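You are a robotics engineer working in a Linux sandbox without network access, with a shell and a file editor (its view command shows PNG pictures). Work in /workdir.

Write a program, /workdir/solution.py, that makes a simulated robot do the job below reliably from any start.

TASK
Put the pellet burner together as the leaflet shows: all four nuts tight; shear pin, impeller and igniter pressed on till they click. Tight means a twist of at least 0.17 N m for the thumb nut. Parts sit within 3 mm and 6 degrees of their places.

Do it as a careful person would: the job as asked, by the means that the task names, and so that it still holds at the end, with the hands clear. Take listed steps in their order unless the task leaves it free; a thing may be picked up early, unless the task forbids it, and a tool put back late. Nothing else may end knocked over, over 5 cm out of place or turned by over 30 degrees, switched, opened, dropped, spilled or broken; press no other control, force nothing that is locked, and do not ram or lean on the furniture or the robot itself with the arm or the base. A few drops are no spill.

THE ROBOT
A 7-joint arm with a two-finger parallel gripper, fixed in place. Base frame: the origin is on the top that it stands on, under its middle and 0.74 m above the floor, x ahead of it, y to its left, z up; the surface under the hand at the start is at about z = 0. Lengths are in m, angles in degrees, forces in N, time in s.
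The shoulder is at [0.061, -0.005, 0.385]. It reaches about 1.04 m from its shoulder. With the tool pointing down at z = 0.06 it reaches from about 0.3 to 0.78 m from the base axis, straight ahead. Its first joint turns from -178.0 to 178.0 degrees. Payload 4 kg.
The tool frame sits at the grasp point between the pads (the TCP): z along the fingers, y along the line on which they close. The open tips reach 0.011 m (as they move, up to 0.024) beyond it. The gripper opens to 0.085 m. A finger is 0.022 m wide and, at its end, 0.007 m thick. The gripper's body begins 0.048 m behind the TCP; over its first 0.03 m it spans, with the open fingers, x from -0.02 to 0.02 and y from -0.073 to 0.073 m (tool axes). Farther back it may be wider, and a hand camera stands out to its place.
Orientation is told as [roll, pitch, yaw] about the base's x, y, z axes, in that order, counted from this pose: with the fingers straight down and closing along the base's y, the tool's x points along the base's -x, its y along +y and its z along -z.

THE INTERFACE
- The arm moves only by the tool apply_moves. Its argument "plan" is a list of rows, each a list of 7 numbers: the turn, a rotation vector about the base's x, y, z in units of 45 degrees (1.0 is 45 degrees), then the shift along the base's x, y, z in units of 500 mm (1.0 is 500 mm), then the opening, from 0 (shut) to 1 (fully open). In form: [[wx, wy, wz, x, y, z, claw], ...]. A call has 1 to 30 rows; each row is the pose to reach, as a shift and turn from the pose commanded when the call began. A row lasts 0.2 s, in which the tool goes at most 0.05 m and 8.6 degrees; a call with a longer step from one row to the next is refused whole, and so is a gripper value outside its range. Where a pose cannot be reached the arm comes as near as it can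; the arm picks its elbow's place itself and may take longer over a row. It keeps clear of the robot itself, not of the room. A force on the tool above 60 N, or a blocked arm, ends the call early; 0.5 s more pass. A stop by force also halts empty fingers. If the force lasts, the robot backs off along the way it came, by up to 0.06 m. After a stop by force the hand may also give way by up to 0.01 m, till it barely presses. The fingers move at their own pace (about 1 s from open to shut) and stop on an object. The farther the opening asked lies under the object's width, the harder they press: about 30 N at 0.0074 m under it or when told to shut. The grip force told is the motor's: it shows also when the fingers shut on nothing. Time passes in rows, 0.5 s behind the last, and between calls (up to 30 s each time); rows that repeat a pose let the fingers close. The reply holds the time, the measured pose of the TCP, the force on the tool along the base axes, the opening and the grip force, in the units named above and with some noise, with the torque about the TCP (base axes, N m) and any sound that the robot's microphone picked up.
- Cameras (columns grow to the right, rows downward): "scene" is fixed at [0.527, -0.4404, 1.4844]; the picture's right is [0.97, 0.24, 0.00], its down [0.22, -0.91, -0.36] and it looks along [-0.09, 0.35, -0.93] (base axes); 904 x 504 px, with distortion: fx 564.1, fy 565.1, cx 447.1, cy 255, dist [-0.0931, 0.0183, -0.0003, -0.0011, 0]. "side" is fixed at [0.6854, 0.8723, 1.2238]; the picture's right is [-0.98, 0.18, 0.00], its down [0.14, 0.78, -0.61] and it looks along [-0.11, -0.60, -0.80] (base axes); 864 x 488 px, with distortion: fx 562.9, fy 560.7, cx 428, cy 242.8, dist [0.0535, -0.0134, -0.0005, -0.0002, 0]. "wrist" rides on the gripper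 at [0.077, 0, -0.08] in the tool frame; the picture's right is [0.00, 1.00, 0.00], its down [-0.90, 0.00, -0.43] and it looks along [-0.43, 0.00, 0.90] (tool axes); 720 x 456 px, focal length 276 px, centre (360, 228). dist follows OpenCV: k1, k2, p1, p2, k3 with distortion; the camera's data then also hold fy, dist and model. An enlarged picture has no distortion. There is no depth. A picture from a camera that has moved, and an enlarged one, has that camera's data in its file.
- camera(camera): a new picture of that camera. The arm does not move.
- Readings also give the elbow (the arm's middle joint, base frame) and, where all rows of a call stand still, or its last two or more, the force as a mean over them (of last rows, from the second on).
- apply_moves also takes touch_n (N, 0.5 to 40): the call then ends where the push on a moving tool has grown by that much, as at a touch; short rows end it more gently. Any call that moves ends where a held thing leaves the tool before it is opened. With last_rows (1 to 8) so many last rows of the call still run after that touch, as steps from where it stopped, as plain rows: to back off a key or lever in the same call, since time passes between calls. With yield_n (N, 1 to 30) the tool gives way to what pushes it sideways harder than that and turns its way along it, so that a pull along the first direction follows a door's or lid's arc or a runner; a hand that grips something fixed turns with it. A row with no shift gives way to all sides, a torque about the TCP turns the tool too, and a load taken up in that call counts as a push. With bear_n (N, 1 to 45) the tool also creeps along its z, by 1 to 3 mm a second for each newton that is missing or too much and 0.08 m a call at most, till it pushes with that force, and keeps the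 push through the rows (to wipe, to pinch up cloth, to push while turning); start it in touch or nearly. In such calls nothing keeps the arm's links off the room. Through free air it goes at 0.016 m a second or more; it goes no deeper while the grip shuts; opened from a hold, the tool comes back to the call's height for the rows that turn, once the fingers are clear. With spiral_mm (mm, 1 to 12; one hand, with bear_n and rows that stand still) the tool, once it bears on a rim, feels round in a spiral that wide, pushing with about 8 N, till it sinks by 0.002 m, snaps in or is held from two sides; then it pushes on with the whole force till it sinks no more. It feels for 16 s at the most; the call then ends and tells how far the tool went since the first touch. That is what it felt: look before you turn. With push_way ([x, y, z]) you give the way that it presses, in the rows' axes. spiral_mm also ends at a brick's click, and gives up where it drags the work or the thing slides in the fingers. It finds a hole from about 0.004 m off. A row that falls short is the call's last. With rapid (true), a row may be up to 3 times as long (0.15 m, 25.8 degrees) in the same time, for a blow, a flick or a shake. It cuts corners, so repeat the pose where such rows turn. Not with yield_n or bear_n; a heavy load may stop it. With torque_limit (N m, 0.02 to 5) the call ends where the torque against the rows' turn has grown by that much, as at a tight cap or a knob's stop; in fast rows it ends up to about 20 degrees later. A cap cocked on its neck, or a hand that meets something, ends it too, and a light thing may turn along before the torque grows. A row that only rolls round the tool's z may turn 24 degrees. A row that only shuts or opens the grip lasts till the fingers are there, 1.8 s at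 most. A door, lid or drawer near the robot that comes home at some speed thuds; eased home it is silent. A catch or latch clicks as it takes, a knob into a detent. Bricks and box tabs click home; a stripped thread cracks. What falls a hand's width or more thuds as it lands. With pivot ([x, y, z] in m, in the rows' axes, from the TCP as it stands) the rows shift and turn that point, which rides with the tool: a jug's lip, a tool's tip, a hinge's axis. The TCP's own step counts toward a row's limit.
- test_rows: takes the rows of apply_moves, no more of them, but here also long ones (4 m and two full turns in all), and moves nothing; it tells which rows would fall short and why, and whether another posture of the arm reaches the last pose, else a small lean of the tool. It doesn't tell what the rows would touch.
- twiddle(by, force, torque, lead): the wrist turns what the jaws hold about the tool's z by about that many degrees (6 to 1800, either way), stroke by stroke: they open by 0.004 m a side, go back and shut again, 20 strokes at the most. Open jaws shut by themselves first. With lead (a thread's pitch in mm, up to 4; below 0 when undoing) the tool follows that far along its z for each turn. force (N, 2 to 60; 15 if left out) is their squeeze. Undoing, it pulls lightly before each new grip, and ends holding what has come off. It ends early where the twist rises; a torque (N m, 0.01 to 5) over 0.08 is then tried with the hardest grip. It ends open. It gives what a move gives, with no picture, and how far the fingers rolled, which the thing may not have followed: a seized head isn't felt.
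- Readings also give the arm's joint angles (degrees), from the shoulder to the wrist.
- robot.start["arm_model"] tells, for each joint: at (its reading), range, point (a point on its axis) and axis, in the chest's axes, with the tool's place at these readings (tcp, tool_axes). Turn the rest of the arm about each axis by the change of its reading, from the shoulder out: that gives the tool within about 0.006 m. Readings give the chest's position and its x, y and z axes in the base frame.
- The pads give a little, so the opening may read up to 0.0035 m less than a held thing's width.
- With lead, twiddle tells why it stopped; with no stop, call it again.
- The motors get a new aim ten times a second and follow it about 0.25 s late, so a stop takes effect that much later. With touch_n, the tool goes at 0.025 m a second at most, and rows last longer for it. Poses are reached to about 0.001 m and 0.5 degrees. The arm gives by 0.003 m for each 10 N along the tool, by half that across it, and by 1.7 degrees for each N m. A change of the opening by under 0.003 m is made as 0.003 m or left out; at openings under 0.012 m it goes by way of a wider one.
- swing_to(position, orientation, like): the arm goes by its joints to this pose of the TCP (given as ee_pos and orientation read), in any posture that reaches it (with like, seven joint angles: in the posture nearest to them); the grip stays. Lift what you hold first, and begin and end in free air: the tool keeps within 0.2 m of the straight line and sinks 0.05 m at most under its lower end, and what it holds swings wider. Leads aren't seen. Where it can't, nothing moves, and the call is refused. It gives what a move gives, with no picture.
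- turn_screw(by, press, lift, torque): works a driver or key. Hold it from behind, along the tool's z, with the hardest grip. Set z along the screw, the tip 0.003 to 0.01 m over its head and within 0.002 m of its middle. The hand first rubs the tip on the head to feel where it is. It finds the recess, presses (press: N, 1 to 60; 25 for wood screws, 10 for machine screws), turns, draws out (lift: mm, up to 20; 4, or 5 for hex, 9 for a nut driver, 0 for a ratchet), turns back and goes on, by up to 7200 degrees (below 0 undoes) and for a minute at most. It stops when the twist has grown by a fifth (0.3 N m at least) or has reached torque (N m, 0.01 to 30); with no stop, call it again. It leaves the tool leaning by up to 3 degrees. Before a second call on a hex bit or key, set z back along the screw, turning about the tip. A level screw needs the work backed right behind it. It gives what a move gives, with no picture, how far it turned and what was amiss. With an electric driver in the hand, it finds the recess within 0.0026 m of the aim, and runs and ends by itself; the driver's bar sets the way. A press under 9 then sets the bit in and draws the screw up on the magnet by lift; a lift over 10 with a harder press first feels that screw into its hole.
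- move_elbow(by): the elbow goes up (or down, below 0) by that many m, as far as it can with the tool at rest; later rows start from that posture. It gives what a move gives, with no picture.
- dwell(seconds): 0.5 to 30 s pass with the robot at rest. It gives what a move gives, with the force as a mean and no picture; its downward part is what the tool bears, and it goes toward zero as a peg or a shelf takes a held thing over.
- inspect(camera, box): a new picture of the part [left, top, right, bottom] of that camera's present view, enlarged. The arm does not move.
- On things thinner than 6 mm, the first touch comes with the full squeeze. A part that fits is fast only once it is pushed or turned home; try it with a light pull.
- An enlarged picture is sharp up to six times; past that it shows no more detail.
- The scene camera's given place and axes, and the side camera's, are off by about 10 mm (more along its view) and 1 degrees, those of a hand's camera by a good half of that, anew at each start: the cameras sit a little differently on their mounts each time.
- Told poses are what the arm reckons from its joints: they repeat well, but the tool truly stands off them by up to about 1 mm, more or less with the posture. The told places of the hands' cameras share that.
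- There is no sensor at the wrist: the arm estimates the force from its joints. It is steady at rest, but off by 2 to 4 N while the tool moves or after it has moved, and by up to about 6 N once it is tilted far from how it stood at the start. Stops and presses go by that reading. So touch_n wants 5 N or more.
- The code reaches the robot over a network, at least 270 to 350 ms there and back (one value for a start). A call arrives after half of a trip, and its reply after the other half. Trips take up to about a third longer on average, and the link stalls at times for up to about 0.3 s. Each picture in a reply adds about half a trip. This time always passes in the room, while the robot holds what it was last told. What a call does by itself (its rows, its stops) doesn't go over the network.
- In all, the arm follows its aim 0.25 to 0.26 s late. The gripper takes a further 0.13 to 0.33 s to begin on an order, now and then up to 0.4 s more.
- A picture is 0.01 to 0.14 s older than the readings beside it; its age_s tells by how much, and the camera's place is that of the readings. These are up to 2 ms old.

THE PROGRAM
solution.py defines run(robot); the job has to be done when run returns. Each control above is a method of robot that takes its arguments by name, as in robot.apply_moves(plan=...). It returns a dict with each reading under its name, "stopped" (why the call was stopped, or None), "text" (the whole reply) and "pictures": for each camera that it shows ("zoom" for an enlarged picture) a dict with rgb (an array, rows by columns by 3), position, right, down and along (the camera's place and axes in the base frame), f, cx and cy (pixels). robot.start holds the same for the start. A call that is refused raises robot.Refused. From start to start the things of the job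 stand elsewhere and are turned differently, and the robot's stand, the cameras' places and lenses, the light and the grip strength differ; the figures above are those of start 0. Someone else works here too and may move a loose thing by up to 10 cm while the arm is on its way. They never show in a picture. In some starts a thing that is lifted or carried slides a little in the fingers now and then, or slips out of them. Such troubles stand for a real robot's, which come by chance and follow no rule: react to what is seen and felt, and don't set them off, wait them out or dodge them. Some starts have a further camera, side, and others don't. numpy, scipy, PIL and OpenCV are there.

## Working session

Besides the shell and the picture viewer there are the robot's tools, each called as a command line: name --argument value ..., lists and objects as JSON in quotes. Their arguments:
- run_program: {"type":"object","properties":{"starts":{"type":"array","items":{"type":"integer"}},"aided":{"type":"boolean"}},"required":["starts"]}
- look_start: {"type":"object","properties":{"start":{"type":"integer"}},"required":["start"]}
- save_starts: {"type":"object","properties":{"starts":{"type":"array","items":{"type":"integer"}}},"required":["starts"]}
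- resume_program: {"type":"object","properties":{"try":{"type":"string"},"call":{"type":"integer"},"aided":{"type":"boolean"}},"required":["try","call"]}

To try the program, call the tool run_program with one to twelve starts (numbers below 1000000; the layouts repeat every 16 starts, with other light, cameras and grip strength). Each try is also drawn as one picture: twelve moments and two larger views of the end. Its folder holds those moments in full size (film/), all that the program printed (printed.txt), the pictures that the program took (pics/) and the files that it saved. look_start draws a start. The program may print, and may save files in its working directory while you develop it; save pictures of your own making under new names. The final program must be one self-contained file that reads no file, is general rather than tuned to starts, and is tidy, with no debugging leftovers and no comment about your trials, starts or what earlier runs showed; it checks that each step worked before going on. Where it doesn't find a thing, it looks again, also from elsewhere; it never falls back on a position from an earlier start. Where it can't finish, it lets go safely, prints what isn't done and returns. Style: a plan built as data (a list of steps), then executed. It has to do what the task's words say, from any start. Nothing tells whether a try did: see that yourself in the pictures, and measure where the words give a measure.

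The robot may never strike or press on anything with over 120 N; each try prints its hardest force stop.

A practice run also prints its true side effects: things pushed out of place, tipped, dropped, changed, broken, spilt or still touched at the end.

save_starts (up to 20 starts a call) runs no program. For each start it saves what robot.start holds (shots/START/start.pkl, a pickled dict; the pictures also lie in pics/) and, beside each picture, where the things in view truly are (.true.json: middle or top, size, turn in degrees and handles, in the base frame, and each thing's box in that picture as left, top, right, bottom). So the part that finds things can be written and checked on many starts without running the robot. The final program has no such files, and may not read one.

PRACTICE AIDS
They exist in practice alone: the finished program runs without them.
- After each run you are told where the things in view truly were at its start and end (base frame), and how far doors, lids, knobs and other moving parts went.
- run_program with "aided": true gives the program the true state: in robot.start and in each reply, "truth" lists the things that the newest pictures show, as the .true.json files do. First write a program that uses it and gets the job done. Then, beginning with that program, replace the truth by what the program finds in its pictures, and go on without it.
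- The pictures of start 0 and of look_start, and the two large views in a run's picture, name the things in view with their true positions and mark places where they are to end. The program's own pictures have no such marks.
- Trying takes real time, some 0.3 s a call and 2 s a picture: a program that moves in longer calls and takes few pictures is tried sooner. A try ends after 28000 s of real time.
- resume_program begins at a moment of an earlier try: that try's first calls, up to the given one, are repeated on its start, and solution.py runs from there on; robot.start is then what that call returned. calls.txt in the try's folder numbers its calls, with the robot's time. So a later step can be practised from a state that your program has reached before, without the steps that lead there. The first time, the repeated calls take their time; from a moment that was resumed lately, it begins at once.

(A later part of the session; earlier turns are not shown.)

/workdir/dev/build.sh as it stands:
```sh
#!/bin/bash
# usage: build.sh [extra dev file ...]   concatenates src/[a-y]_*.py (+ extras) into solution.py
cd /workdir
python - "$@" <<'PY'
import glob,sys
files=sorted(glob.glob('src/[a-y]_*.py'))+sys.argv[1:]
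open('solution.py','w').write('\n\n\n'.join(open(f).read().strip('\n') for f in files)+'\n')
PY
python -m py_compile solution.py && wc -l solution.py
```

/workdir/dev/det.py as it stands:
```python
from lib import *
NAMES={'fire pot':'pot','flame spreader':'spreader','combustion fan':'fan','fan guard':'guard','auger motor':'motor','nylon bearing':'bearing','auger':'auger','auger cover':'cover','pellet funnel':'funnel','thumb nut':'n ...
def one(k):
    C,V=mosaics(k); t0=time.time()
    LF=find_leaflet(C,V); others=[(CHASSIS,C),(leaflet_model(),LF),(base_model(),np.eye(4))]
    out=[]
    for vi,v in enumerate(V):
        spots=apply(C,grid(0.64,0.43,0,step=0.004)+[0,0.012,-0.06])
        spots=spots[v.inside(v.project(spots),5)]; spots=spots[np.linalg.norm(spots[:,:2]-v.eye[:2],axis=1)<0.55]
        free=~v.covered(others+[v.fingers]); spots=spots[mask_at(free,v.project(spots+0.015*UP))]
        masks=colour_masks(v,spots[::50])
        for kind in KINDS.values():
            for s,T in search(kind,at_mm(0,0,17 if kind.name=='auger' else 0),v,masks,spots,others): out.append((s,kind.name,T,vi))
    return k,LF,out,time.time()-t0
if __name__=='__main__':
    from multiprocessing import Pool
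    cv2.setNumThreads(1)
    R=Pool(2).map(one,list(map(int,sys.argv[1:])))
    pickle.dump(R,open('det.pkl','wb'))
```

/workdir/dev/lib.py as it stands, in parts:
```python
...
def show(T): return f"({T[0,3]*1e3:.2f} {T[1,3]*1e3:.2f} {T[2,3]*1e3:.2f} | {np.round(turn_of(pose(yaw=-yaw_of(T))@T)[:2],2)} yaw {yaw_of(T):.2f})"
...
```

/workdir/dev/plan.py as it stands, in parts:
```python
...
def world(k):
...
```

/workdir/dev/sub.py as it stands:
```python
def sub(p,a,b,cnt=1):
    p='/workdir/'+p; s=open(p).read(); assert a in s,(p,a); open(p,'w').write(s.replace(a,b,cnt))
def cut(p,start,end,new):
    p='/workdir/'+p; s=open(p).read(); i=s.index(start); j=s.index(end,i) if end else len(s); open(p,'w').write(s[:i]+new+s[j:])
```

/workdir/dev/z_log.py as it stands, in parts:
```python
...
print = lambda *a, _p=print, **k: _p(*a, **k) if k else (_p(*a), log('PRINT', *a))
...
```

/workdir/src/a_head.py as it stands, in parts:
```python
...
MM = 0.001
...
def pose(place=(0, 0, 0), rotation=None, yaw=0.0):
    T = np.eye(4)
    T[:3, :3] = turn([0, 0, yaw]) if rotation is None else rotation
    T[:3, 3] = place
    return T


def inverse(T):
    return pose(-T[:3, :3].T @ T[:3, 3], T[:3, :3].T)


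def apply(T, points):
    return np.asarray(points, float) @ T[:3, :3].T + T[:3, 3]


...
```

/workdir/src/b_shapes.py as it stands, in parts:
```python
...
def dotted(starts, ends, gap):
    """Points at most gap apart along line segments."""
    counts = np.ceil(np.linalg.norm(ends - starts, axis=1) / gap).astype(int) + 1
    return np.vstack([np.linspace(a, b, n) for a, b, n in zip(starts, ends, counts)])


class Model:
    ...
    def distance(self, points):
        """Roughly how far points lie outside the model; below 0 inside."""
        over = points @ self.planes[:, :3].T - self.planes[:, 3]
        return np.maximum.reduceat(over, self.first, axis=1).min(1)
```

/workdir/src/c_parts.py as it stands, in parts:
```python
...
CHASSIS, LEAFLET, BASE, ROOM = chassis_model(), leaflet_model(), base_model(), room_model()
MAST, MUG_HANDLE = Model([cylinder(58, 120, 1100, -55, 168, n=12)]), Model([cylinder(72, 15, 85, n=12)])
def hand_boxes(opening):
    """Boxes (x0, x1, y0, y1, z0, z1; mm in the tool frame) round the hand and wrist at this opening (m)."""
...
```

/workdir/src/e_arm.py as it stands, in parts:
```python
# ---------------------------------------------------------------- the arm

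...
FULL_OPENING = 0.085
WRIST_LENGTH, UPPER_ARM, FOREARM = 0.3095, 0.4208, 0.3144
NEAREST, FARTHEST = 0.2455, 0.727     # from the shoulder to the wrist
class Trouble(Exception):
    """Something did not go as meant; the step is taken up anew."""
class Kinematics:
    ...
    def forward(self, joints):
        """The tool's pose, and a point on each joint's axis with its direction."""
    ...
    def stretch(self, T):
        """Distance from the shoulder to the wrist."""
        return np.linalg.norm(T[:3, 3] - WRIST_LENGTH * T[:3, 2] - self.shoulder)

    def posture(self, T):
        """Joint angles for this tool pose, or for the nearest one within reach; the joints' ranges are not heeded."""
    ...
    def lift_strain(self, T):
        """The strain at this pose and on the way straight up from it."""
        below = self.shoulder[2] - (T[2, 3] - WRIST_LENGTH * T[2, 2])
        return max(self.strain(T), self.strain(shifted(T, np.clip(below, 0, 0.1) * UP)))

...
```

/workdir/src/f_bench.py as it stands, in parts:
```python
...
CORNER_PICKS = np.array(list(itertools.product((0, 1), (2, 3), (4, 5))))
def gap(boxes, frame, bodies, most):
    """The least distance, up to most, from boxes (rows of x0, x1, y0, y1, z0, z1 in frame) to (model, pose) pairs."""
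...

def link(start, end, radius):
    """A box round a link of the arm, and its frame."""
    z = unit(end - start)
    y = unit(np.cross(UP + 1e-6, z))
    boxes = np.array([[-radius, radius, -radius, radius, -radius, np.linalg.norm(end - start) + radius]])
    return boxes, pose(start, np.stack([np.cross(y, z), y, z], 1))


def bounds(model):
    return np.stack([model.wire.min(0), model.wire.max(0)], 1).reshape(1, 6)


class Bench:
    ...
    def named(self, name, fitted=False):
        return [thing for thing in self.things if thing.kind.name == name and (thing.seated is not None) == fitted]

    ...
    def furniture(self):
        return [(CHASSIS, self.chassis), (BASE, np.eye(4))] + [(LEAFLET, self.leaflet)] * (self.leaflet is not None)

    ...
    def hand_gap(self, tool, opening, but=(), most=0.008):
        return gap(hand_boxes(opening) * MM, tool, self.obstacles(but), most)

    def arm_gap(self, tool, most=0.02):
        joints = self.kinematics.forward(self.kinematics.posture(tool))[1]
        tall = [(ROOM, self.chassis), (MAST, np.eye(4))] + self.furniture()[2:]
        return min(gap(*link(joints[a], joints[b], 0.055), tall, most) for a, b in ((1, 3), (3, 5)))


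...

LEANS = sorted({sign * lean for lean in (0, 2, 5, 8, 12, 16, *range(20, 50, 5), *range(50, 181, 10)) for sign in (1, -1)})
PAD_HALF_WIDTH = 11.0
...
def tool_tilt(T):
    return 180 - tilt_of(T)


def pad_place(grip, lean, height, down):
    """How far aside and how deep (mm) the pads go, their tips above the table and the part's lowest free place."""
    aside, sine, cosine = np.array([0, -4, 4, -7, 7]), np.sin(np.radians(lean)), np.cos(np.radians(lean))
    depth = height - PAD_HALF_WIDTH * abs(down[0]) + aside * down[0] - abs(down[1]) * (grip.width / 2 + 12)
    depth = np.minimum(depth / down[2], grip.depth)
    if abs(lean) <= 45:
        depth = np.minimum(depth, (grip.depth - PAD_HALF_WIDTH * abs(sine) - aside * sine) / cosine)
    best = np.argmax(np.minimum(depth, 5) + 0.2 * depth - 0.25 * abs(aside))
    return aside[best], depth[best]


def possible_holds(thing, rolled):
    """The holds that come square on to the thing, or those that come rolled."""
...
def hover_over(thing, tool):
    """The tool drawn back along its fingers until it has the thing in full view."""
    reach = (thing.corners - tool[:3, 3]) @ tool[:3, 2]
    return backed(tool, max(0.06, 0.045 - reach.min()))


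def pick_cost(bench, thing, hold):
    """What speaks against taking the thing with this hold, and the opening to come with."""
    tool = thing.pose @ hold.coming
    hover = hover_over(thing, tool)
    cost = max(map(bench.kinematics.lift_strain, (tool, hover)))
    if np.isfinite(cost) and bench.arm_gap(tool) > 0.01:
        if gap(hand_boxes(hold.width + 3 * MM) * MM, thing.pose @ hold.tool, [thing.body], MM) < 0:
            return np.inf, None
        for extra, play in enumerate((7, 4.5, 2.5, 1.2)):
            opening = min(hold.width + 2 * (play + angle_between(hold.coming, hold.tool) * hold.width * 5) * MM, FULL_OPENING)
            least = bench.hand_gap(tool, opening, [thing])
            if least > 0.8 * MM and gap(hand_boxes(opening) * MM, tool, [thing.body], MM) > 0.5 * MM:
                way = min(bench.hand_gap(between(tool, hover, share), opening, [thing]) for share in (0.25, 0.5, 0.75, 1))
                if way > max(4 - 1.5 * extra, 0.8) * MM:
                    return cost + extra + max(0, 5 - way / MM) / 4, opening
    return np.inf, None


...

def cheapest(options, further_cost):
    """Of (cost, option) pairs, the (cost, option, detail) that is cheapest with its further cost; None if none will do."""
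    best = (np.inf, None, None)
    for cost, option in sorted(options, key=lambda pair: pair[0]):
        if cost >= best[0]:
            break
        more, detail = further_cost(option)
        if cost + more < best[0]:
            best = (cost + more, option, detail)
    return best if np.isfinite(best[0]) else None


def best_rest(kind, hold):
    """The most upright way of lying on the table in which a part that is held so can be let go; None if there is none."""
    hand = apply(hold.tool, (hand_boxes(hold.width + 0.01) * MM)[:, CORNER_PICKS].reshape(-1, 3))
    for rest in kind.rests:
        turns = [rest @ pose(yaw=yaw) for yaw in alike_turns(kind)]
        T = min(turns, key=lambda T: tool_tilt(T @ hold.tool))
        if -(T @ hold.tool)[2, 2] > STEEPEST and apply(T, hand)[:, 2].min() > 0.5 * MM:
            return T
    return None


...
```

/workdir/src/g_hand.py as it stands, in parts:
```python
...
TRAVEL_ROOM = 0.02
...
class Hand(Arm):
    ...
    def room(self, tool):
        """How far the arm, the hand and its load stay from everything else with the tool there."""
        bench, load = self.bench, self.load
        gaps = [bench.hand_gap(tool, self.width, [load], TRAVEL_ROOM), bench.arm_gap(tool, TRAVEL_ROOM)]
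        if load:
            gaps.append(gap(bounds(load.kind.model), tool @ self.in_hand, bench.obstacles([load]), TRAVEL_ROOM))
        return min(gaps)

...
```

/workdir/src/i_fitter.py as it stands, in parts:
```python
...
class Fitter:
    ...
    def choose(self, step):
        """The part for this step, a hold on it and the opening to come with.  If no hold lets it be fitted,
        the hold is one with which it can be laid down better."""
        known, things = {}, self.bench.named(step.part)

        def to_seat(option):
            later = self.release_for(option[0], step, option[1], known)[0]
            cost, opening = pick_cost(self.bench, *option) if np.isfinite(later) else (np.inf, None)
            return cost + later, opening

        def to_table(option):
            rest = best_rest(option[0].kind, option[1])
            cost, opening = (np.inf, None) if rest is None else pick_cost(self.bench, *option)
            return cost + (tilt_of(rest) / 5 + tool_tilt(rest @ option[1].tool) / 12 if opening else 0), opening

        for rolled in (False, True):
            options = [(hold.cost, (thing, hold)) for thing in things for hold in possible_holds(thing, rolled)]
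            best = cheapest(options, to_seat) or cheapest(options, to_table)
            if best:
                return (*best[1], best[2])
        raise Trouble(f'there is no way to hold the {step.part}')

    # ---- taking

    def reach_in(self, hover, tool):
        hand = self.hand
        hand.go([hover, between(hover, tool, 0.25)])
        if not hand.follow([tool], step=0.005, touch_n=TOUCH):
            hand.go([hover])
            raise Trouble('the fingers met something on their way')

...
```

```bash
cd /workdir/dev && python - <<'E'
from sub import *
cut('src/f_bench.py','def cheapest','def best_rest','''def cheapest(options, further_cost, best=None):
    """Of (cost, option) pairs, the (cost, option, detail) that is cheapest with its further cost, unless best is."""
    for cost, option in sorted(options, key=lambda pair: pair[0]):
        if best and cost >= best[0]:
            break
        more, detail = further_cost(option)
        if cost + more < (best[0] if best else np.inf):
            best = (cost + more, option, detail)
    return best


''')
cut('src/i_fitter.py','        for rolled in (False, True):','    # ---- taking','''        best = None
        for rolled in (False, True):
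            if best is None or best[0] > 5:
                options = [(hold.cost, (thing, hold)) for thing in things for hold in possible_holds(thing, rolled)]
                best = cheapest(options, to_seat, best)
                best = cheapest([(cost + 6, option) for cost, option in options], to_table, best)
        if best is None:
            raise Trouble(f'there is no way to hold the {step.part}')
        return (*best[1], best[2])

''')
sub('src/f_bench.py','return cost + extra + max(0, 5 - way / MM) / 4, opening','return cost + (0, 0.7, 2.5, 8)[extra] + max(0, 5 - way / MM) / 4, opening')
E
cat > t.py <<'E'
from plan import *
for k,n in ((10,'guard'),(8,'auger')):
    b,f=world(k); th=b.named(n)[0]; kin=b.kinematics; rows=[]
    for h in possible_holds(th,False)+possible_holds(th,True):
        T=th.pose@h.coming; hv=hover_over(th,T)
        if n=='guard':
            if kin.stretch(T)<0.745: rows.append((kin.stretch(T),tool_tilt(T),kin.posture(T).round(),kin.lift_strain(T),kin.lift_strain(hv),b.arm_gap(T),b.hand_gap(T,0.074,[th])))
        elif np.isfinite(kin.lift_strain(T)):
            g=gap(hand_boxes(h.width+0.0024)*MM,T,[(CHASSIS,b.chassis)],0.005)
            if g>-0.001: rows.append((-g,tool_tilt(T),h.width,show(h.coming),b.arm_gap(T),b.hand_gap(T,h.width+0.0024,[th]),b.hand_gap(hv,h.width+0.0024,[th])))
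    for r in sorted(rows,key=lambda r:r[0])[:7]: print([np.round(x,4) if not isinstance(x,str) else x for x in r].__repr__().replace('np.float64',''))
E
python t.py
```

```text
[(-0.0023), (36.299), (0.0118), '(38.08 -13.98 19.24 | [143.82  -1.65] yaw -177.06)', (-0.0205), (0.0012), (0.0012)]
[(-0.0023), (36.299), (0.0118), '(38.08 -13.98 19.24 | [-143.82    1.65] yaw 2.94)', (-0.0205), (0.0012), (0.0012)]
[(-0.0021), (37.6893), (0.0118), '(34.09 -14.49 19.95 | [142.96  -4.01] yaw -172.88)', (-0.0155), (-0.0003), (-0.0003)]
[(-0.0021), (37.6893), (0.0118), '(34.09 -14.49 19.95 | [-142.96    4.01] yaw 7.12)', (-0.0155), (-0.0003), (-0.0003)]
[(-0.002), (36.048), (0.0118), '(36.81 -13.69 18.84 | [143.97  -0.66] yaw -178.82)', (-0.0202), (0.0017), (0.0017)]
[(-0.002), (36.048), (0.0118), '(36.81 -13.69 18.84 | [-143.97    0.66] yaw 1.18)', (-0.0202), (0.0017), (0.0017)]
[(-0.0018), (37.6893), (0.0118), '(37.91 -14.49 19.95 | [142.96   4.01] yaw 172.88)', (-0.0184), (0.0018), (0.0048)]
```

```bash
cd /workdir/dev && python - <<'E'
from sub import *
sub('src/f_bench.py','np.array([0, -4, 4, -7, 7]), np.sin','np.array([0, -4, 4, -7, 7, -9, 9]), np.sin')
cut('src/f_bench.py','def link(','def bounds','')
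cut('src/f_bench.py','    def arm_gap','# ------','''    def arm_gap(self, tool):
        """How far the upper arm and the forearm stay from what is tall."""
        joints = self.kinematics.forward(self.kinematics.posture(tool))[1]
        points = dotted(joints[[1, 3]], joints[[3, 5]], 0.02)
        tall = [(ROOM, self.chassis), (MAST, np.eye(4))] + self.furniture()[2:]
        return min(model.distance(apply(inverse(T), points)).min() for model, T in tall) - ARM_RADIUS


''')
sub('src/g_hand.py','bench.arm_gap(tool, TRAVEL_ROOM)','bench.arm_gap(tool)')
sub('src/e_arm.py','WRIST_LENGTH, UPPER_ARM, FOREARM = 0.3095, 0.4208, 0.3144','WRIST_LENGTH, UPPER_ARM, FOREARM, ARM_RADIUS = 0.3095, 0.4208, 0.3144, 0.055')
E
python t.py;  OMP_NUM_THREADS=1 OPENBLAS_NUM_THREADS=1 python plan.py 4 6 8 10
```

```text
[(0.7304), (50.0), array([ 38.,  97.,   0.,  14.,  47.,  32., 118.]), (inf), (0.7316), (0.0807), (-0.0164)]
[(0.7304), (50.0), array([ 38.,  97.,   0.,  14.,  47.,  32., -62.]), (inf), (0.7334), (0.0807), (-0.0077)]
[(0.7429), (45.0), array([ 37.,  95.,   0.,  14.,  37.,  36., 127.]), (inf), (0.4591), (0.0843), (-0.0062)]
[(0.7429), (45.0), array([ 37.,  95.,   0.,  14.,  37.,  36., -53.]), (inf), (0.3474), (0.0843), (0.001)]
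[(-0.0023), (36.299), (0.0118), '(38.08 -13.98 19.24 | [143.82  -1.65] yaw -177.06)', (-0.0077), (0.0012), (0.0012)]
[(-0.0023), (36.299), (0.0118), '(38.08 -13.98 19.24 | [-143.82    1.65] yaw 2.94)', (-0.0077), (0.0012), (0.0012)]
[(-0.002), (36.048), (0.0118), '(36.81 -13.69 18.84 | [143.97  -0.66] yaw -178.82)', (-0.0073), (0.0017), (0.0017)]
[(-0.002), (36.048), (0.0118), '(36.81 -13.69 18.84 | [-143.97    0.66] yaw 1.18)', (-0.0073), (0.0017), (0.0017)]
[(-0.002), (37.6893), (0.0118), '(32.04 -14.49 19.95 | [-142.96    4.01] yaw 7.12)', (-0.0116), (-0.0001), (-0.0001)]
[(-0.002), (37.6893), (0.0118), '(32.04 -14.49 19.95 | [142.96  -4.01] yaw -172.88)', (-0.0116), (-0.0001), (-0.0001)]
[(-0.002), (38.9516), (0.0118), '(33.80 -14.69 20.22 | [142.16  -5.38] yaw -170.43)', (-0.0124), (-0.0011), (-0.0011)]
4 61s fan:t20r6 pot:t5 gua:t12 nut:t2 nut:t0 nut:t5 nut:t25 bea:t12 mot:t8 aug:t25r18d7c3 imp:t12 pin:t12c2 cov:t12 ign:t0 spr:t0 fun:t5
6 56s fan:t0 pot:t5 gua:t35c2 nut:t0 nut:t0 nut:t12 nut:t20r6o5 bea:t0 mot:t0 aug:t2d10c3 imp:t0 pin:t12 cov:t5r30 ign:t8 spr:t5 fun:t5
8 90s fan:t20 pot:t5 gua:t5 nut:t5 nut:t0 nut:t0 nut:t12 bea:NONE mot:t16 aug:t30o1>PARK>t17d4c2 imp:t12 pin:t35 cov:t12 ign:t0 spr:t0 fun:t8
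10 42s fan:t30 pot:t12 gua:NONE nut:t0 nut:t0 nut:t0 nut:t2 bea:t5 mot:t12 aug:t2d10c3 imp:t45 pin:t0 cov:t12 ign:t0 spr:t12 fun:t0
```

```bash
cd /workdir/dev && python - <<'E'
from sub import *
sub('src/f_bench.py','*range(20, 50, 5), *range(50, 181, 10))','*range(20, 60, 5), *range(60, 181, 10))')
E
cat > t.py <<'E'
from plan import *
for k,n in ((10,'guard'),):
    b,f=world(k); th=b.named(n)[0]; kin=b.kinematics; rows=[]; b.things.remove(b.named('fan')[0])
    for h in possible_holds(th,False):
        T=th.pose@h.coming; hv=hover_over(th,T)
        if kin.stretch(T)<0.745:
            z=apply(T,(hand_boxes(0.074)*MM)[:,CORNER_PICKS].reshape(-1,3))[:,2].reshape(-1,8).min(1)
            print(round(kin.stretch(T),4),round(tool_tilt(T)),kin.posture(T).round(),(z*1e3).round())
E
python t.py; grep -n "64\|connector\|hand_boxes" ../notes* 2>/dev/null | head
```

```text
0.7383 55 [ 38.  99.   0.  14.  58.  29. 108.] [  4.  16.  24.  24.  33.   4.  16.  24.  24.  33.  28.  65. -28.  85.  27.]
0.7208 55 [39. 95.  0. 23. 67. 27. 96.] [  4.  16.  24.  24.  33.   4.  16.  24.  24.  33.  28.  65. -28.  85.  27.]
0.7304 50 [ 38.  97.   0.  14.  47.  32. 118.] [  5.  17.  27.  29.  38.   5.  17.  27.  29.  38.  36.  78. -16.  89.  42.]
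0.7429 45 [ 37.  95.   0.  14.  37.  36. 127.] [ 5. 19. 30. 32. 43.  5. 19. 30. 32. 43. 43. 90. -5. 92. 56.]
0.7383 55 [ 38.  99.   0.  14.  58.  29. -72.] [  4.  16.  24.  24.  33.   4.  16.  24.  24.  33.  28.  65.  85.   8. 124.]
0.7429 45 [ 37.  95.   0.  14.  37.  36. -53.] [  5.  19.  30.  32.  43.   5.  19.  30.  32.  43.  43.  90.  92.  26. 140.]
0.7304 50 [ 38.  97.   0.  14.  47.  32. -62.] [  5.  17.  27.  29.  38.   5.  17.  27.  29.  38.  36.  78.  89.  17. 132.]
0.7208 55 [ 39.  95.   0.  23.  67.  27. -84.] [  4.  16.  24.  24.  33.   4.  16.  24.  24.  33.  28.  65.  85.   8. 124.]
```

```bash
cd /workdir/dev && OMP_NUM_THREADS=1 python plan.py 10; cd ..; echo "PLAN[3:7] = []" > dev/z_nonuts.py; dev/build.sh dev/z_log.py dev/z_nonuts.py
```

```text
10 44s fan:t30 pot:t12 gua:t55>PARK>t40 nut:t0 nut:t0 nut:t0 nut:t2 bea:t5 mot:t12 aug:t2d10c3 imp:t45 pin:t0 cov:t12 ign:t0 spr:t12 fun:t0
1830 solution.py
```

run_program --starts '[0,1,4,6,8,10]' --aided true

```text
start 0: the program ran to its end; ended at 573 s after 312 calls; force stops 0; side effects: none; picture: runs/011_start0/film.png
truly, at the start (base frame, m): fire pot middle [0.319, -0.224, 0.03], turned 66.0 degrees; flame spreader middle [-0.031, -0.194, 0.023], turned 45.0 degrees; combustion fan middle [0.441, 0.285, 0.013], turned -157.0 degrees; fan guard middle [0.61, 0.409, 0.004], turned -59.0 degrees; auger motor middle [0.64, 0.185, 0.037], turned -135.0 degrees; nylon bearing middle [0.752, -0.002, 0.014], turned -143.0 degrees; auger middle [0.547, -0.092, 0.02], turned 50.0 degrees; auger cover middle [0.868, 0.065, 0.024], turned 116.0 degrees; pellet funnel middle [0.236, 0.013, 0.023], turned -77.0 degrees; thumb nut middle [0.336, -0.418, 0.012], turned -100.0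 degrees; thumb nut middle [0.277, -0.334, 0.012], turned -35.0 degrees; thumb nut middle [0.249, -0.075, 0.012], turned 116.0 degrees; thumb nut middle [0.205, -0.429, 0.012], turned -177.0 degrees; igniter rod middle [0.183, -0.236, 0.046], turned -116.0 degrees; cooling impeller middle [0.736, 0.24, 0.011], turned 152.0 degrees; shear pin middle [0.165, -0.272, 0.054], turned -116.0 degrees
truly, at the end (base frame, m): fire pot middle [0.345, -0.051, 0.045], turned 45.0 degrees; flame spreader middle [-0.031, -0.194, 0.023], turned 45.0 degrees; combustion fan middle [0.495, -0.013, 0.073], turned 135.0 degrees; fan guard middle [0.494, -0.013, 0.089], turned -135.0 degrees; auger motor middle [0.515, 0.12, 0.097], turned -135.0 degrees; nylon bearing middle [0.47, 0.073, 0.074], turned -135.0 degrees; auger middle [0.44, 0.042, 0.078], turned -134.0 degrees; auger cover middle [0.876, 0.068, 0.024], turned 117.0 degrees; pellet funnel middle [0.236, 0.013, 0.023], turned -77.0 degrees; thumb nut middle [0.336, -0.418, 0.012], turned -100.0 degrees; thumb nut middle [0.277, -0.334, 0.012], turned -35.0 degrees; thumb nut middle [0.249, -0.075, 0.012], turned 116.0 degrees; thumb nut middle [0.205, -0.429, 0.012], turned -177.0 degrees; igniter rod middle [0.183, -0.236, 0.046], turned -116.0 degrees; cooling impeller middle [0.531, 0.127, 0.134], turned 145.0 degrees; shear pin middle [0.497, 0.101, 0.088], turned -4.0 degrees
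pin: the pin does not go in
cover: the fingers did not close on the cover
cover: the fingers did not close on the cover
cover: the fingers did not close on the cover
cover: the fingers did not close on the cover
cover: the fingers did not close on the cover
Stopped, as the cover could not be fitted. Not fitted: cover, igniter, spreader, funnel.

start 1: the program ran to its end; ended at 373 s after 215 calls; force stops 0; side effects: none; picture: runs/011_start1/film.png
truly, at the start (base frame, m): fire pot middle [0.036, -0.246, 0.03], turned 167.0 degrees; flame spreader middle [0.334, -0.316, 0.023], turned -80.0 degrees; combustion fan middle [0.318, 0.178, 0.013], turned 154.0 degrees; fan guard middle [0.199, 0.242, 0.004], turned -38.0 degrees; auger motor middle [0.286, 0.384, 0.037], turned -172.0 degrees; nylon bearing middle [0.418, 0.265, 0.014], turned 170.0 degrees; auger middle [0.457, -0.184, 0.019], turned -68.0 degrees; auger cover middle [0.504, 0.235, 0.024], turned 89.0 degrees; pellet funnel middle [0.472, -0.331, 0.023], turned 145.0 degrees; thumb nut middle [0.148, -0.398, 0.012], turned -54.0 degrees; thumb nut middle [0.212, -0.468, 0.012], turned 137.0 degrees; thumb nut middle [0.257, -0.626, 0.012], turned -51.0 degrees; thumb nut middle [0.345, -0.613, 0.012], turned 51.0 degrees; igniter rod middle [0.385, -0.414, 0.046], turned -57.0 degrees; cooling impeller middle [0.34, 0.282, 0.011], turned -151.0 degrees; shear pin middle [0.407, -0.447, 0.054], turned -57.0 degrees
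truly, at the end (base frame, m): fire pot middle [0.281, -0.192, 0.045], turned 90.0 degrees; flame spreader middle [0.334, -0.316, 0.023], turned -80.0 degrees; combustion fan middle [0.359, -0.06, 0.073], turned 90.0 degrees; fan guard middle [0.359, -0.06, 0.089], turned -90.0 degrees; auger motor middle [0.28, 0.048, 0.097], turned -90.0 degrees; nylon bearing middle [0.281, -0.016, 0.074], turned 90.0 degrees; auger middle [0.284, -0.038, 0.102], turned -93.0 degrees; auger cover middle [0.504, 0.235, 0.024], turned 89.0 degrees; pellet funnel middle [0.472, -0.331, 0.023], turned 145.0 degrees; thumb nut middle [0.148, -0.398, 0.012], turned -54.0 degrees; thumb nut middle [0.212, -0.468, 0.012], turned 137.0 degrees; thumb nut middle [0.257, -0.626, 0.012], turned -51.0 degrees; thumb nut middle [0.345, -0.613, 0.012], turned 51.0 degrees; igniter rod middle [0.385, -0.414, 0.046], turned -57.0 degrees; cooling impeller middle [0.34, 0.282, 0.011], turned -151.0 degrees; shear pin middle [0.407, -0.447, 0.054], turned -57.0 degrees
pot: the pot was not where it had been
auger: the auger cannot be fitted as it is held
auger: a move was stopped: stopped in row 2: the held thing left the tool; the commanded pose is now the measured one
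auger: there is no free way
auger: there is no way to hold the auger
auger: there is no way to hold the auger
Stopped, as the auger could not be fitted. Not fitted: auger, impeller, pin, cover, igniter, spreader, funnel.

start 4: the program ran to its end; ended at 568 s after 258 calls; force stops 0; side effects: wb auger is still touched; picture: runs/011_start4/film.png
truly, at the start (base frame, m): fire pot middle [0.31, -0.346, 0.03], turned -82.0 degrees; flame spreader middle [0.571, -0.466, 0.023], turned 171.0 degrees; combustion fan middle [0.146, 0.15, 0.013], turned -71.0 degrees; fan guard middle [0.171, 0.269, 0.004], turned -64.0 degrees; auger motor middle [0.496, 0.287, 0.037], turned -87.0 degrees; nylon bearing middle [0.449, 0.206, 0.014], turned -51.0 degrees; auger middle [0.434, 0.037, 0.013], turned 80.0 degrees; auger cover middle [0.34, 0.395, 0.024], turned 160.0 degrees; pellet funnel middle [0.568, -0.351, 0.023], turned 170.0 degrees; thumb nut middle [0.215, -0.466, 0.012], turned 108.0 degrees; thumb nut middle [0.41, -0.191, 0.012], turned -17.0 degrees; thumb nut middle [0.103, -0.152, 0.012], turned 93.0 degrees; thumb nut middle [0.169, -0.402, 0.012], turned 153.0 degrees; igniter rod middle [0.302, -0.448, 0.046], turned -107.0 degrees; cooling impeller middle [0.281, 0.172, 0.011], turned -136.0 degrees; shear pin middle [0.291, -0.487, 0.054], turned -107.0 degrees
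truly, at the end (base frame, m): fire pot middle [0.28, -0.193, 0.045], turned -90.0 degrees; flame spreader middle [0.571, -0.466, 0.023], turned 171.0 degrees; combustion fan middle [0.358, -0.06, 0.073], turned -90.0 degrees; fan guard middle [0.358, -0.06, 0.089], turned -90.0 degrees; auger motor middle [0.28, 0.048, 0.097], turned -90.0 degrees; nylon bearing middle [0.281, -0.016, 0.074], turned -90.0 degrees; auger middle [0.282, -0.038, 0.1], turned -89.0 degrees; auger cover middle [0.34, 0.395, 0.024], turned 160.0 degrees; pellet funnel middle [0.568, -0.351, 0.023], turned 170.0 degrees; thumb nut middle [0.215, -0.466, 0.012], turned 108.0 degrees; thumb nut middle [0.41, -0.191, 0.012], turned -17.0 degrees; thumb nut middle [0.103, -0.152, 0.012], turned 93.0 degrees; thumb nut middle [0.169, -0.402, 0.012], turned 153.0 degrees; igniter rod middle [0.302, -0.448, 0.046], turned -107.0 degrees; cooling impeller middle [0.281, 0.172, 0.011], turned -136.0 degrees; shear pin middle [0.291, -0.487, 0.054], turned -107.0 degrees
fan: the fan is not seen in the fingers
auger: a move was stopped: stopped in row 3: the held thing left the tool; the commanded pose is now the measured one
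auger: the auger needs another hold
auger: the auger cannot be fitted as it is held
auger: the auger cannot be fitted as it is held
auger: the auger cannot be fitted as it is held
Stopped, as the auger could not be fitted. Not fitted: auger, impeller, pin, cover, igniter, spreader, funnel.

start 6: the program ran to its end; ended at 50 s after 20 calls; force stops 0; side effects: none; picture: runs/011_start6/film.png
truly, at the start (base frame, m): fire pot middle [0.552, 0.023, 0.03], turned -43.0 degrees; flame spreader middle [0.322, -0.208, 0.023], turned 81.0 degrees; combustion fan middle [0.153, 0.538, 0.013], turned -69.0 degrees; fan guard middle [0.381, 0.809, 0.004], turned -114.0 degrees; auger motor middle [0.332, 0.607, 0.037], turned -107.0 degrees; nylon bearing middle [0.464, 0.555, 0.014], turned -52.0 degrees; auger middle [0.449, 0.394, 0.02], turned -93.0 degrees; auger cover middle [0.562, 0.688, 0.024], turned -59.0 degrees; pellet funnel middle [0.392, -0.001, 0.023], turned 16.0 degrees; thumb nut middle [0.131, 0.381, 0.012], turned -164.0 degrees; thumb nut middle [0.463, 0.139, 0.012], turned -140.0 degrees; thumb nut middle [0.203, 0.086, 0.012], turned 93.0 degrees; thumb nut middle [0.292, -0.083, 0.012], turned -106.0 degrees; igniter rod middle [0.288, 0.058, 0.046], turned -84.0 degrees; cooling impeller middle [0.104, 0.651, 0.011], turned -80.0 degrees; shear pin middle [0.293, 0.018, 0.054], turned -84.0 degrees
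truly, at the end (base frame, m): fire pot middle [0.552, 0.023, 0.03], turned -43.0 degrees; flame spreader middle [0.322, -0.208, 0.023], turned 81.0 degrees; combustion fan middle [0.153, 0.538, 0.013], turned -69.0 degrees; fan guard middle [0.381, 0.809, 0.004], turned -114.0 degrees; auger motor middle [0.332, 0.607, 0.037], turned -107.0 degrees; nylon bearing middle [0.464, 0.555, 0.014], turned -52.0 degrees; auger middle [0.449, 0.394, 0.02], turned -93.0 degrees; auger cover middle [0.562, 0.688, 0.024], turned -59.0 degrees; pellet funnel middle [0.392, -0.001, 0.023], turned 16.0 degrees; thumb nut middle [0.131, 0.381, 0.012], turned -164.0 degrees; thumb nut middle [0.463, 0.139, 0.012], turned -140.0 degrees; thumb nut middle [0.203, 0.086, 0.012], turned 93.0 degrees; thumb nut middle [0.292, -0.083, 0.012], turned -106.0 degrees; igniter rod middle [0.288, 0.058, 0.046], turned -84.0 degrees; cooling impeller middle [0.104, 0.651, 0.011], turned -80.0 degrees; shear pin middle [0.293, 0.018, 0.054], turned -84.0 degrees
Stopped, as there is no free way. Not fitted: fan, pot, guard, bearing, motor, auger, impeller, pin, cover, igniter, spreader, funnel.

start 8: the program ran to its end; ended at 566 s after 256 calls; force stops 1, the hardest at 60 N; side effects: none; picture: runs/011_start8/film.png
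truly, at the start (base frame, m): fire pot middle [0.342, -0.534, 0.03], turned -170.0 degrees; flame spreader middle [0.21, -0.623, 0.023], turned 116.0 degrees; combustion fan middle [0.168, 0.153, 0.013], turned -63.0 degrees; fan guard middle [0.371, 0.344, 0.004], turned -105.0 degrees; auger motor middle [0.282, 0.135, 0.037], turned -103.0 degrees; auger middle [0.362, -0.055, 0.014], turned 88.0 degrees; auger cover middle [0.433, 0.195, 0.024], turned 35.0 degrees; pellet funnel middle [0.373, -0.285, 0.023], turned -177.0 degrees; thumb nut middle [0.034, -0.415, 0.012], turned 26.0 degrees; thumb nut middle [0.041, -0.253, 0.012], turned -151.0 degrees; thumb nut middle [0.427, -0.433, 0.012], turned 148.0 degrees; thumb nut middle [0.069, -0.641, 0.012], turned 71.0 degrees; igniter rod middle [0.16, -0.469, 0.046], turned -87.0 degrees; cooling impeller middle [0.19, 0.29, 0.011], turned 104.0 degrees; shear pin middle [0.162, -0.509, 0.054], turned -87.0 degrees; pin stand middle [0.161, -0.489, 0.028], turned -87.0 degrees
truly, at the end (base frame, m): fire pot middle [0.23, -0.242, 0.045], turned -91.0 degrees; flame spreader middle [0.21, -0.623, 0.023], turned 116.0 degrees; combustion fan middle [0.308, -0.111, 0.073], turned -90.0 degrees; fan guard middle [0.307, -0.11, 0.089], turned -180.0 degrees; auger motor middle [0.23, -0.002, 0.097], turned -90.0 degrees; nylon bearing middle [0.23, -0.066, 0.074], turned 90.0 degrees; auger middle [0.359, -0.056, 0.014], turned 90.0 degrees; auger cover middle [0.433, 0.195, 0.024], turned 35.0 degrees; pellet funnel middle [0.373, -0.285, 0.023], turned -177.0 degrees; thumb nut middle [0.034, -0.415, 0.012], turned 26.0 degrees; thumb nut middle [0.041, -0.253, 0.012], turned -151.0 degrees; thumb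 nut middle [0.427, -0.433, 0.012], turned 148.0 degrees; thumb nut middle [0.069, -0.641, 0.012], turned 71.0 degrees; igniter rod middle [0.16, -0.469, 0.046], turned -87.0 degrees; cooling impeller middle [0.19, 0.29, 0.011], turned 104.0 degrees; shear pin middle [0.162, -0.509, 0.054], turned -87.0 degrees
fan: the fan was not where it had been
fan: a move was stopped: stopped in row 3: the force on the tool passed its limit at 60 N (the readings are from after the stop); the commanded pose is now the measured one
auger: the auger needs another hold
auger: the auger needs another hold
auger: the auger cannot be fitted as it is held
auger: a move was stopped: stopped in row 3: the held thing left the tool; the commanded pose is now the measured one
auger: the auger needs another hold
Stopped, as the auger could not be fitted. Not fitted: auger, impeller, pin, cover, igniter, spreader, funnel.

start 10: the program ran to its end; ended at 887 s after 495 calls; force stops 0; side effects: none; picture: runs/011_start10/film.png
truly, at the start (base frame, m): fire pot middle [0.235, 0.177, 0.03], turned -160.0 degrees; flame spreader middle [0.074, 0.241, 0.023], turned -117.0 degrees; combustion fan middle [0.771, 0.499, 0.013], turned -141.0 degrees; fan guard middle [0.882, 0.477, 0.004], turned 8.0 degrees; auger motor middle [0.773, 0.246, 0.037], turned 76.0 degrees; nylon bearing middle [0.766, 0.116, 0.014], turned 66.0 degrees; auger middle [0.594, 0.129, 0.02], turned 177.0 degrees; auger cover middle [0.789, 0.007, 0.024], turned -126.0 degrees; pellet funnel middle [0.421, 0.131, 0.023], turned 90.0 degrees; thumb nut middle [0.298, 0.348, 0.012], turned 70.0 degrees; thumb nut middle [0.33, 0.492, 0.012], turned -159.0 degrees; thumb nut middle [0.494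, 0.421, 0.012], turned 118.0 degrees; thumb nut middle [0.242, 0.578, 0.012], turned 179.0 degrees; igniter rod middle [0.205, 0.347, 0.046], turned -171.0 degrees; cooling impeller middle [0.961, 0.211, 0.011], turned 167.0 degrees; shear pin middle [0.166, 0.341, 0.054], turned -171.0 degrees
truly, at the end (base frame, m): fire pot middle [0.408, 0.32, 0.045], turned -1.0 degrees; flame spreader middle [0.074, 0.241, 0.023], turned -117.0 degrees; combustion fan middle [0.539, 0.242, 0.073], turned -90.0 degrees; fan guard middle [0.541, 0.242, 0.089], turned -90.0 degrees; auger motor middle [0.648, 0.319, 0.097], turned -180.0 degrees; nylon bearing middle [0.584, 0.319, 0.074], turned 180.0 degrees; auger middle [0.54, 0.319, 0.078], turned 180.0 degrees; auger cover middle [0.789, 0.007, 0.024], turned -126.0 degrees; pellet funnel middle [0.421, 0.131, 0.023], turned 90.0 degrees; thumb nut middle [0.298, 0.348, 0.012], turned 70.0 degrees; thumb nut middle [0.33, 0.492, 0.012], turned -159.0 degrees; thumb nut middle [0.494, 0.421, 0.012], turned 118.0 degrees; thumb nut middle [0.242, 0.578, 0.012], turned 179.0 degrees; igniter rod middle [0.205, 0.346, 0.046], turned -170.0 degrees; cooling impeller middle [0.665, 0.313, 0.134], turned 101.0 degrees; shear pin middle [0.622, 0.319, 0.088], turned 112.0 degrees
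pot: the pot does not go in
pot: the pot does not go in
pot: the pot does not go in
guard: the guard cannot be fitted as it is held
pin: the pin does not sit in its place
pin: the pin does not sit in its place
pin: the pin does not sit in its place
pin: the pin does not go in
pin: the pin does not sit in its place
Stopped, as the pin could not be fitted. Not fitted: pin, cover, igniter, spreader, funnel.
```

```bash
cd /workdir; wc -l src/*.py dev/*.py; cat src/a_head.py src/b_shapes.py
```

```text
    80 src/a_head.py
   107 src/b_shapes.py
   174 src/c_parts.py
    74 src/c_z.py
   257 src/d_vision.py
    73 src/d_w_search.py
   192 src/e_arm.py
   229 src/f_bench.py
    89 src/g_hand.py
   174 src/h_scout.py
   234 src/i_fitter.py
    61 src/j_plan.py
    34 dev/base.py
    20 dev/cal.py
    18 dev/ch1.py
    14 dev/ch2.py
     8 dev/ch3.py
    19 dev/det.py
    16 dev/det2.py
    18 dev/geo.py
    35 dev/kin.py
    34 dev/lib.py
    13 dev/mont.py
    34 dev/obst.py
    20 dev/ortho.py
    43 dev/parts1.py
    11 dev/parts2.py
    43 dev/parts3.py
    15 dev/parts4.py
    14 dev/parts5.py
    48 dev/plan.py
    81 dev/shapefit.py
     4 dev/sub.py
     8 dev/t.py
    65 dev/z_log.py
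     1 dev/z_nonuts.py
    23 dev/z_small.py
    55 dev/z_survey.py
  2438 total
"""Assembles the pellet burner as its leaflet shows.

Every part is found by fitting an edge model to wrist-camera pictures, picked up, measured again in the
fingers, lined up with its seat and set down by touch.  Lengths are in m (models in mm), angles in degrees.
"""
import functools
import itertools
from dataclasses import dataclass

import cv2
import numpy as np
from scipy.optimize import least_squares
from scipy.spatial import ConvexHull
from scipy.spatial.transform import Rotation

MM = 0.001
UP = np.array([0.0, 0.0, 1.0])


# ---------------------------------------------------------------- poses

def unit(v):
    v = np.asarray(v, float)
    return v / np.maximum(np.linalg.norm(v, axis=-1, keepdims=True), 1e-12)


def turn(vector):
    """Rotation matrix of a rotation vector in degrees."""
    return cv2.Rodrigues(np.radians(np.asarray(vector, float)))[0]


def turn_of(matrix):
    """Rotation vector in degrees of a rotation matrix (or of a pose)."""
    return Rotation.from_matrix(matrix[:3, :3]).as_rotvec(degrees=True)


def pose(place=(0, 0, 0), rotation=None, yaw=0.0):
    T = np.eye(4)
    T[:3, :3] = turn([0, 0, yaw]) if rotation is None else rotation
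    T[:3, 3] = place
    return T


def inverse(T):
    return pose(-T[:3, :3].T @ T[:3, 3], T[:3, :3].T)


def apply(T, points):
    return np.asarray(points, float) @ T[:3, :3].T + T[:3, 3]


def shifted(T, by):
    return pose(T[:3, 3] + by, T[:3, :3])


def yaw_of(T):
    return np.degrees(np.arctan2(T[1, 0], T[0, 0]))


def tilt_of(T):
    return np.degrees(np.arccos(np.clip(T[2, 2], -1, 1)))


def wrap(angle, period=360.0):
    return (angle + period / 2) % period - period / 2


def heading(angle):
    return np.array([np.cos(np.radians(angle)), np.sin(np.radians(angle)), 0.0])


def apart(A, B):
    """Distance between the origins of two poses."""
    return float(np.linalg.norm(A[:3, 3] - B[:3, 3]))


def angle_between(A, B):
    return float(np.linalg.norm(turn_of(B @ inverse(A))))


# ---------------------------------------------------------------- edge models

@dataclass
class Piece:
    """A convex solid (or, without planes, a line drawn on one).  An edge row holds both ends, the normals of
    both faces, and whether it shows only as an outline."""
    edges: np.ndarray
    planes: np.ndarray = None
    corners: np.ndarray = None
    colour: str = None

    def moved(self, T):
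        R, t, e = T[:3, :3], T[:3, 3], self.edges
        edges = np.hstack([apply(T, e[:, 0:3]), apply(T, e[:, 3:6]), e[:, 6:9] @ R.T, e[:, 9:12] @ R.T, e[:, 12:]])
        if self.planes is None:
            return Piece(edges)
        normals = self.planes[:, :3] @ R.T
        return Piece(edges, np.c_[normals, self.planes[:, 3] + normals @ t], apply(T, self.corners), self.colour)


def circle(r, x=0.0, y=0.0, n=24):
    a = np.arange(n) * 2 * np.pi / n
    return np.c_[x + r * np.cos(a), y + r * np.sin(a)]


def rect(x0, x1, y0, y1):
    return np.array([[x0, y0], [x1, y0], [x1, y1], [x0, y1]], float)


def square(half, x=0.0):
    return rect(x - half, x + half, -half, half)


def loft(foot, z0, top, z1, colour=None, show='fst'):
    """The solid between two outlines; show names the edges to use: foot, sides, top."""
    n = len(foot)
    low, high = np.c_[foot, np.full(n, z0)] * MM, np.c_[top, np.full(n, z1)] * MM
    side = unit(np.cross(np.roll(low, -1, 0) - low, high - low))
    up, flag = np.tile(UP, (n, 1)), np.zeros((n, 1))
    rows = {'f': np.hstack([low, np.roll(low, -1, 0), side, -up, flag]),
            't': np.hstack([high, np.roll(high, -1, 0), side, up, flag]),
            's': np.hstack([low, high, side, np.roll(side, 1, 0), flag + (n > 4)])}
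    planes = np.vstack([np.c_[side, (side * low).sum(1)], [0, 0, 1, z1 * MM], [0, 0, -1, -z0 * MM]])
    return Piece(np.vstack([rows[k] for k in show] or [np.zeros((0, 13))]), planes, np.vstack([low, high]), colour)


def box(x0, x1, y0, y1, z0, z1, colour=None, show='fst'):
    return loft(rect(x0, x1, y0, y1), z0, rect(x0, x1, y0, y1), z1, colour, show)


def cylinder(r, z0, z1, x=0.0, y=0.0, colour=None, show='fst', n=24, top=None):
    return loft(circle(r, x, y, n), z0, circle(top or r, x, y, n), z1, colour, show)


def line(outline, z, facing=1.0):
    """A closed outline on a level face, such as the rim of a hole."""
    p = np.c_[outline, np.full(len(outline), z)] * MM
    up = np.tile(UP * facing, (len(p), 1))
    return Piece(np.hstack([p, np.roll(p, -1, 0), up, up, np.zeros((len(p), 1))]))


def dotted(starts, ends, gap):
    """Points at most gap apart along line segments."""
    counts = np.ceil(np.linalg.norm(ends - starts, axis=1) / gap).astype(int) + 1
    return np.vstack([np.linspace(a, b, n) for a, b, n in zip(starts, ends, counts)])


class Model:
    def __init__(self, pieces):
        self.pieces = pieces
        self.edges = np.vstack([p.edges for p in pieces])
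        self.solids = [p for p in pieces if p.planes is not None]
        self.corners = np.vstack([p.corners for p in self.solids])
        self.low, self.high = self.corners.min(0), self.corners.max(0)
        self.middle = (self.low + self.high) / 2
        self.radius = np.linalg.norm(self.corners - self.middle, axis=1).max()
        self.planes = np.vstack([p.planes for p in self.solids])
        self.first = np.cumsum([0] + [len(p.planes) for p in self.solids[:-1]])

    def wire(self):
        """Points along all edges."""
        lines = [self.edges[:, :6]]
        for low, high in (np.split(solid.corners, 2) for solid in self.solids):
            lines += [np.hstack(pair) for pair in ((low, high), (low, np.roll(low, 1, 0)), (high, np.roll(high, 1, 0)))]
        lines = np.vstack(lines)
        return np.unique(dotted(lines[:, :3], lines[:, 3:], max(3 * MM, self.radius / 70)).round(4), axis=0)

    def entry(self, eye, points, grow=0.0):
        """For each ray from eye and each solid: the share of the way to its point at which it enters, or inf."""
        normals = self.planes[:, :3]
        rate = (points - eye) @ normals.T
        rate[np.abs(rate) < 1e-12] = 1e-12
        share = (self.planes[:, 3] + grow - normals @ eye) / rate
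        enter = np.maximum.reduceat(np.where(rate < 0, share, -np.inf), self.first, axis=1)
        leave = np.minimum.reduceat(np.where(rate > 0, share, np.inf), self.first, axis=1)
        return np.where((enter < leave) & (leave > 0), enter, np.inf)

    def hides(self, eye, points, grow=-0.25 * MM):
        return self.entry(eye, points, grow).min(1) < 1

    def distance(self, points):
        """Roughly how far points lie outside the model; below 0 inside."""
        over = points @ self.planes[:, :3].T - self.planes[:, 3]
        return np.maximum.reduceat(over, self.first, axis=1).min(1)
```

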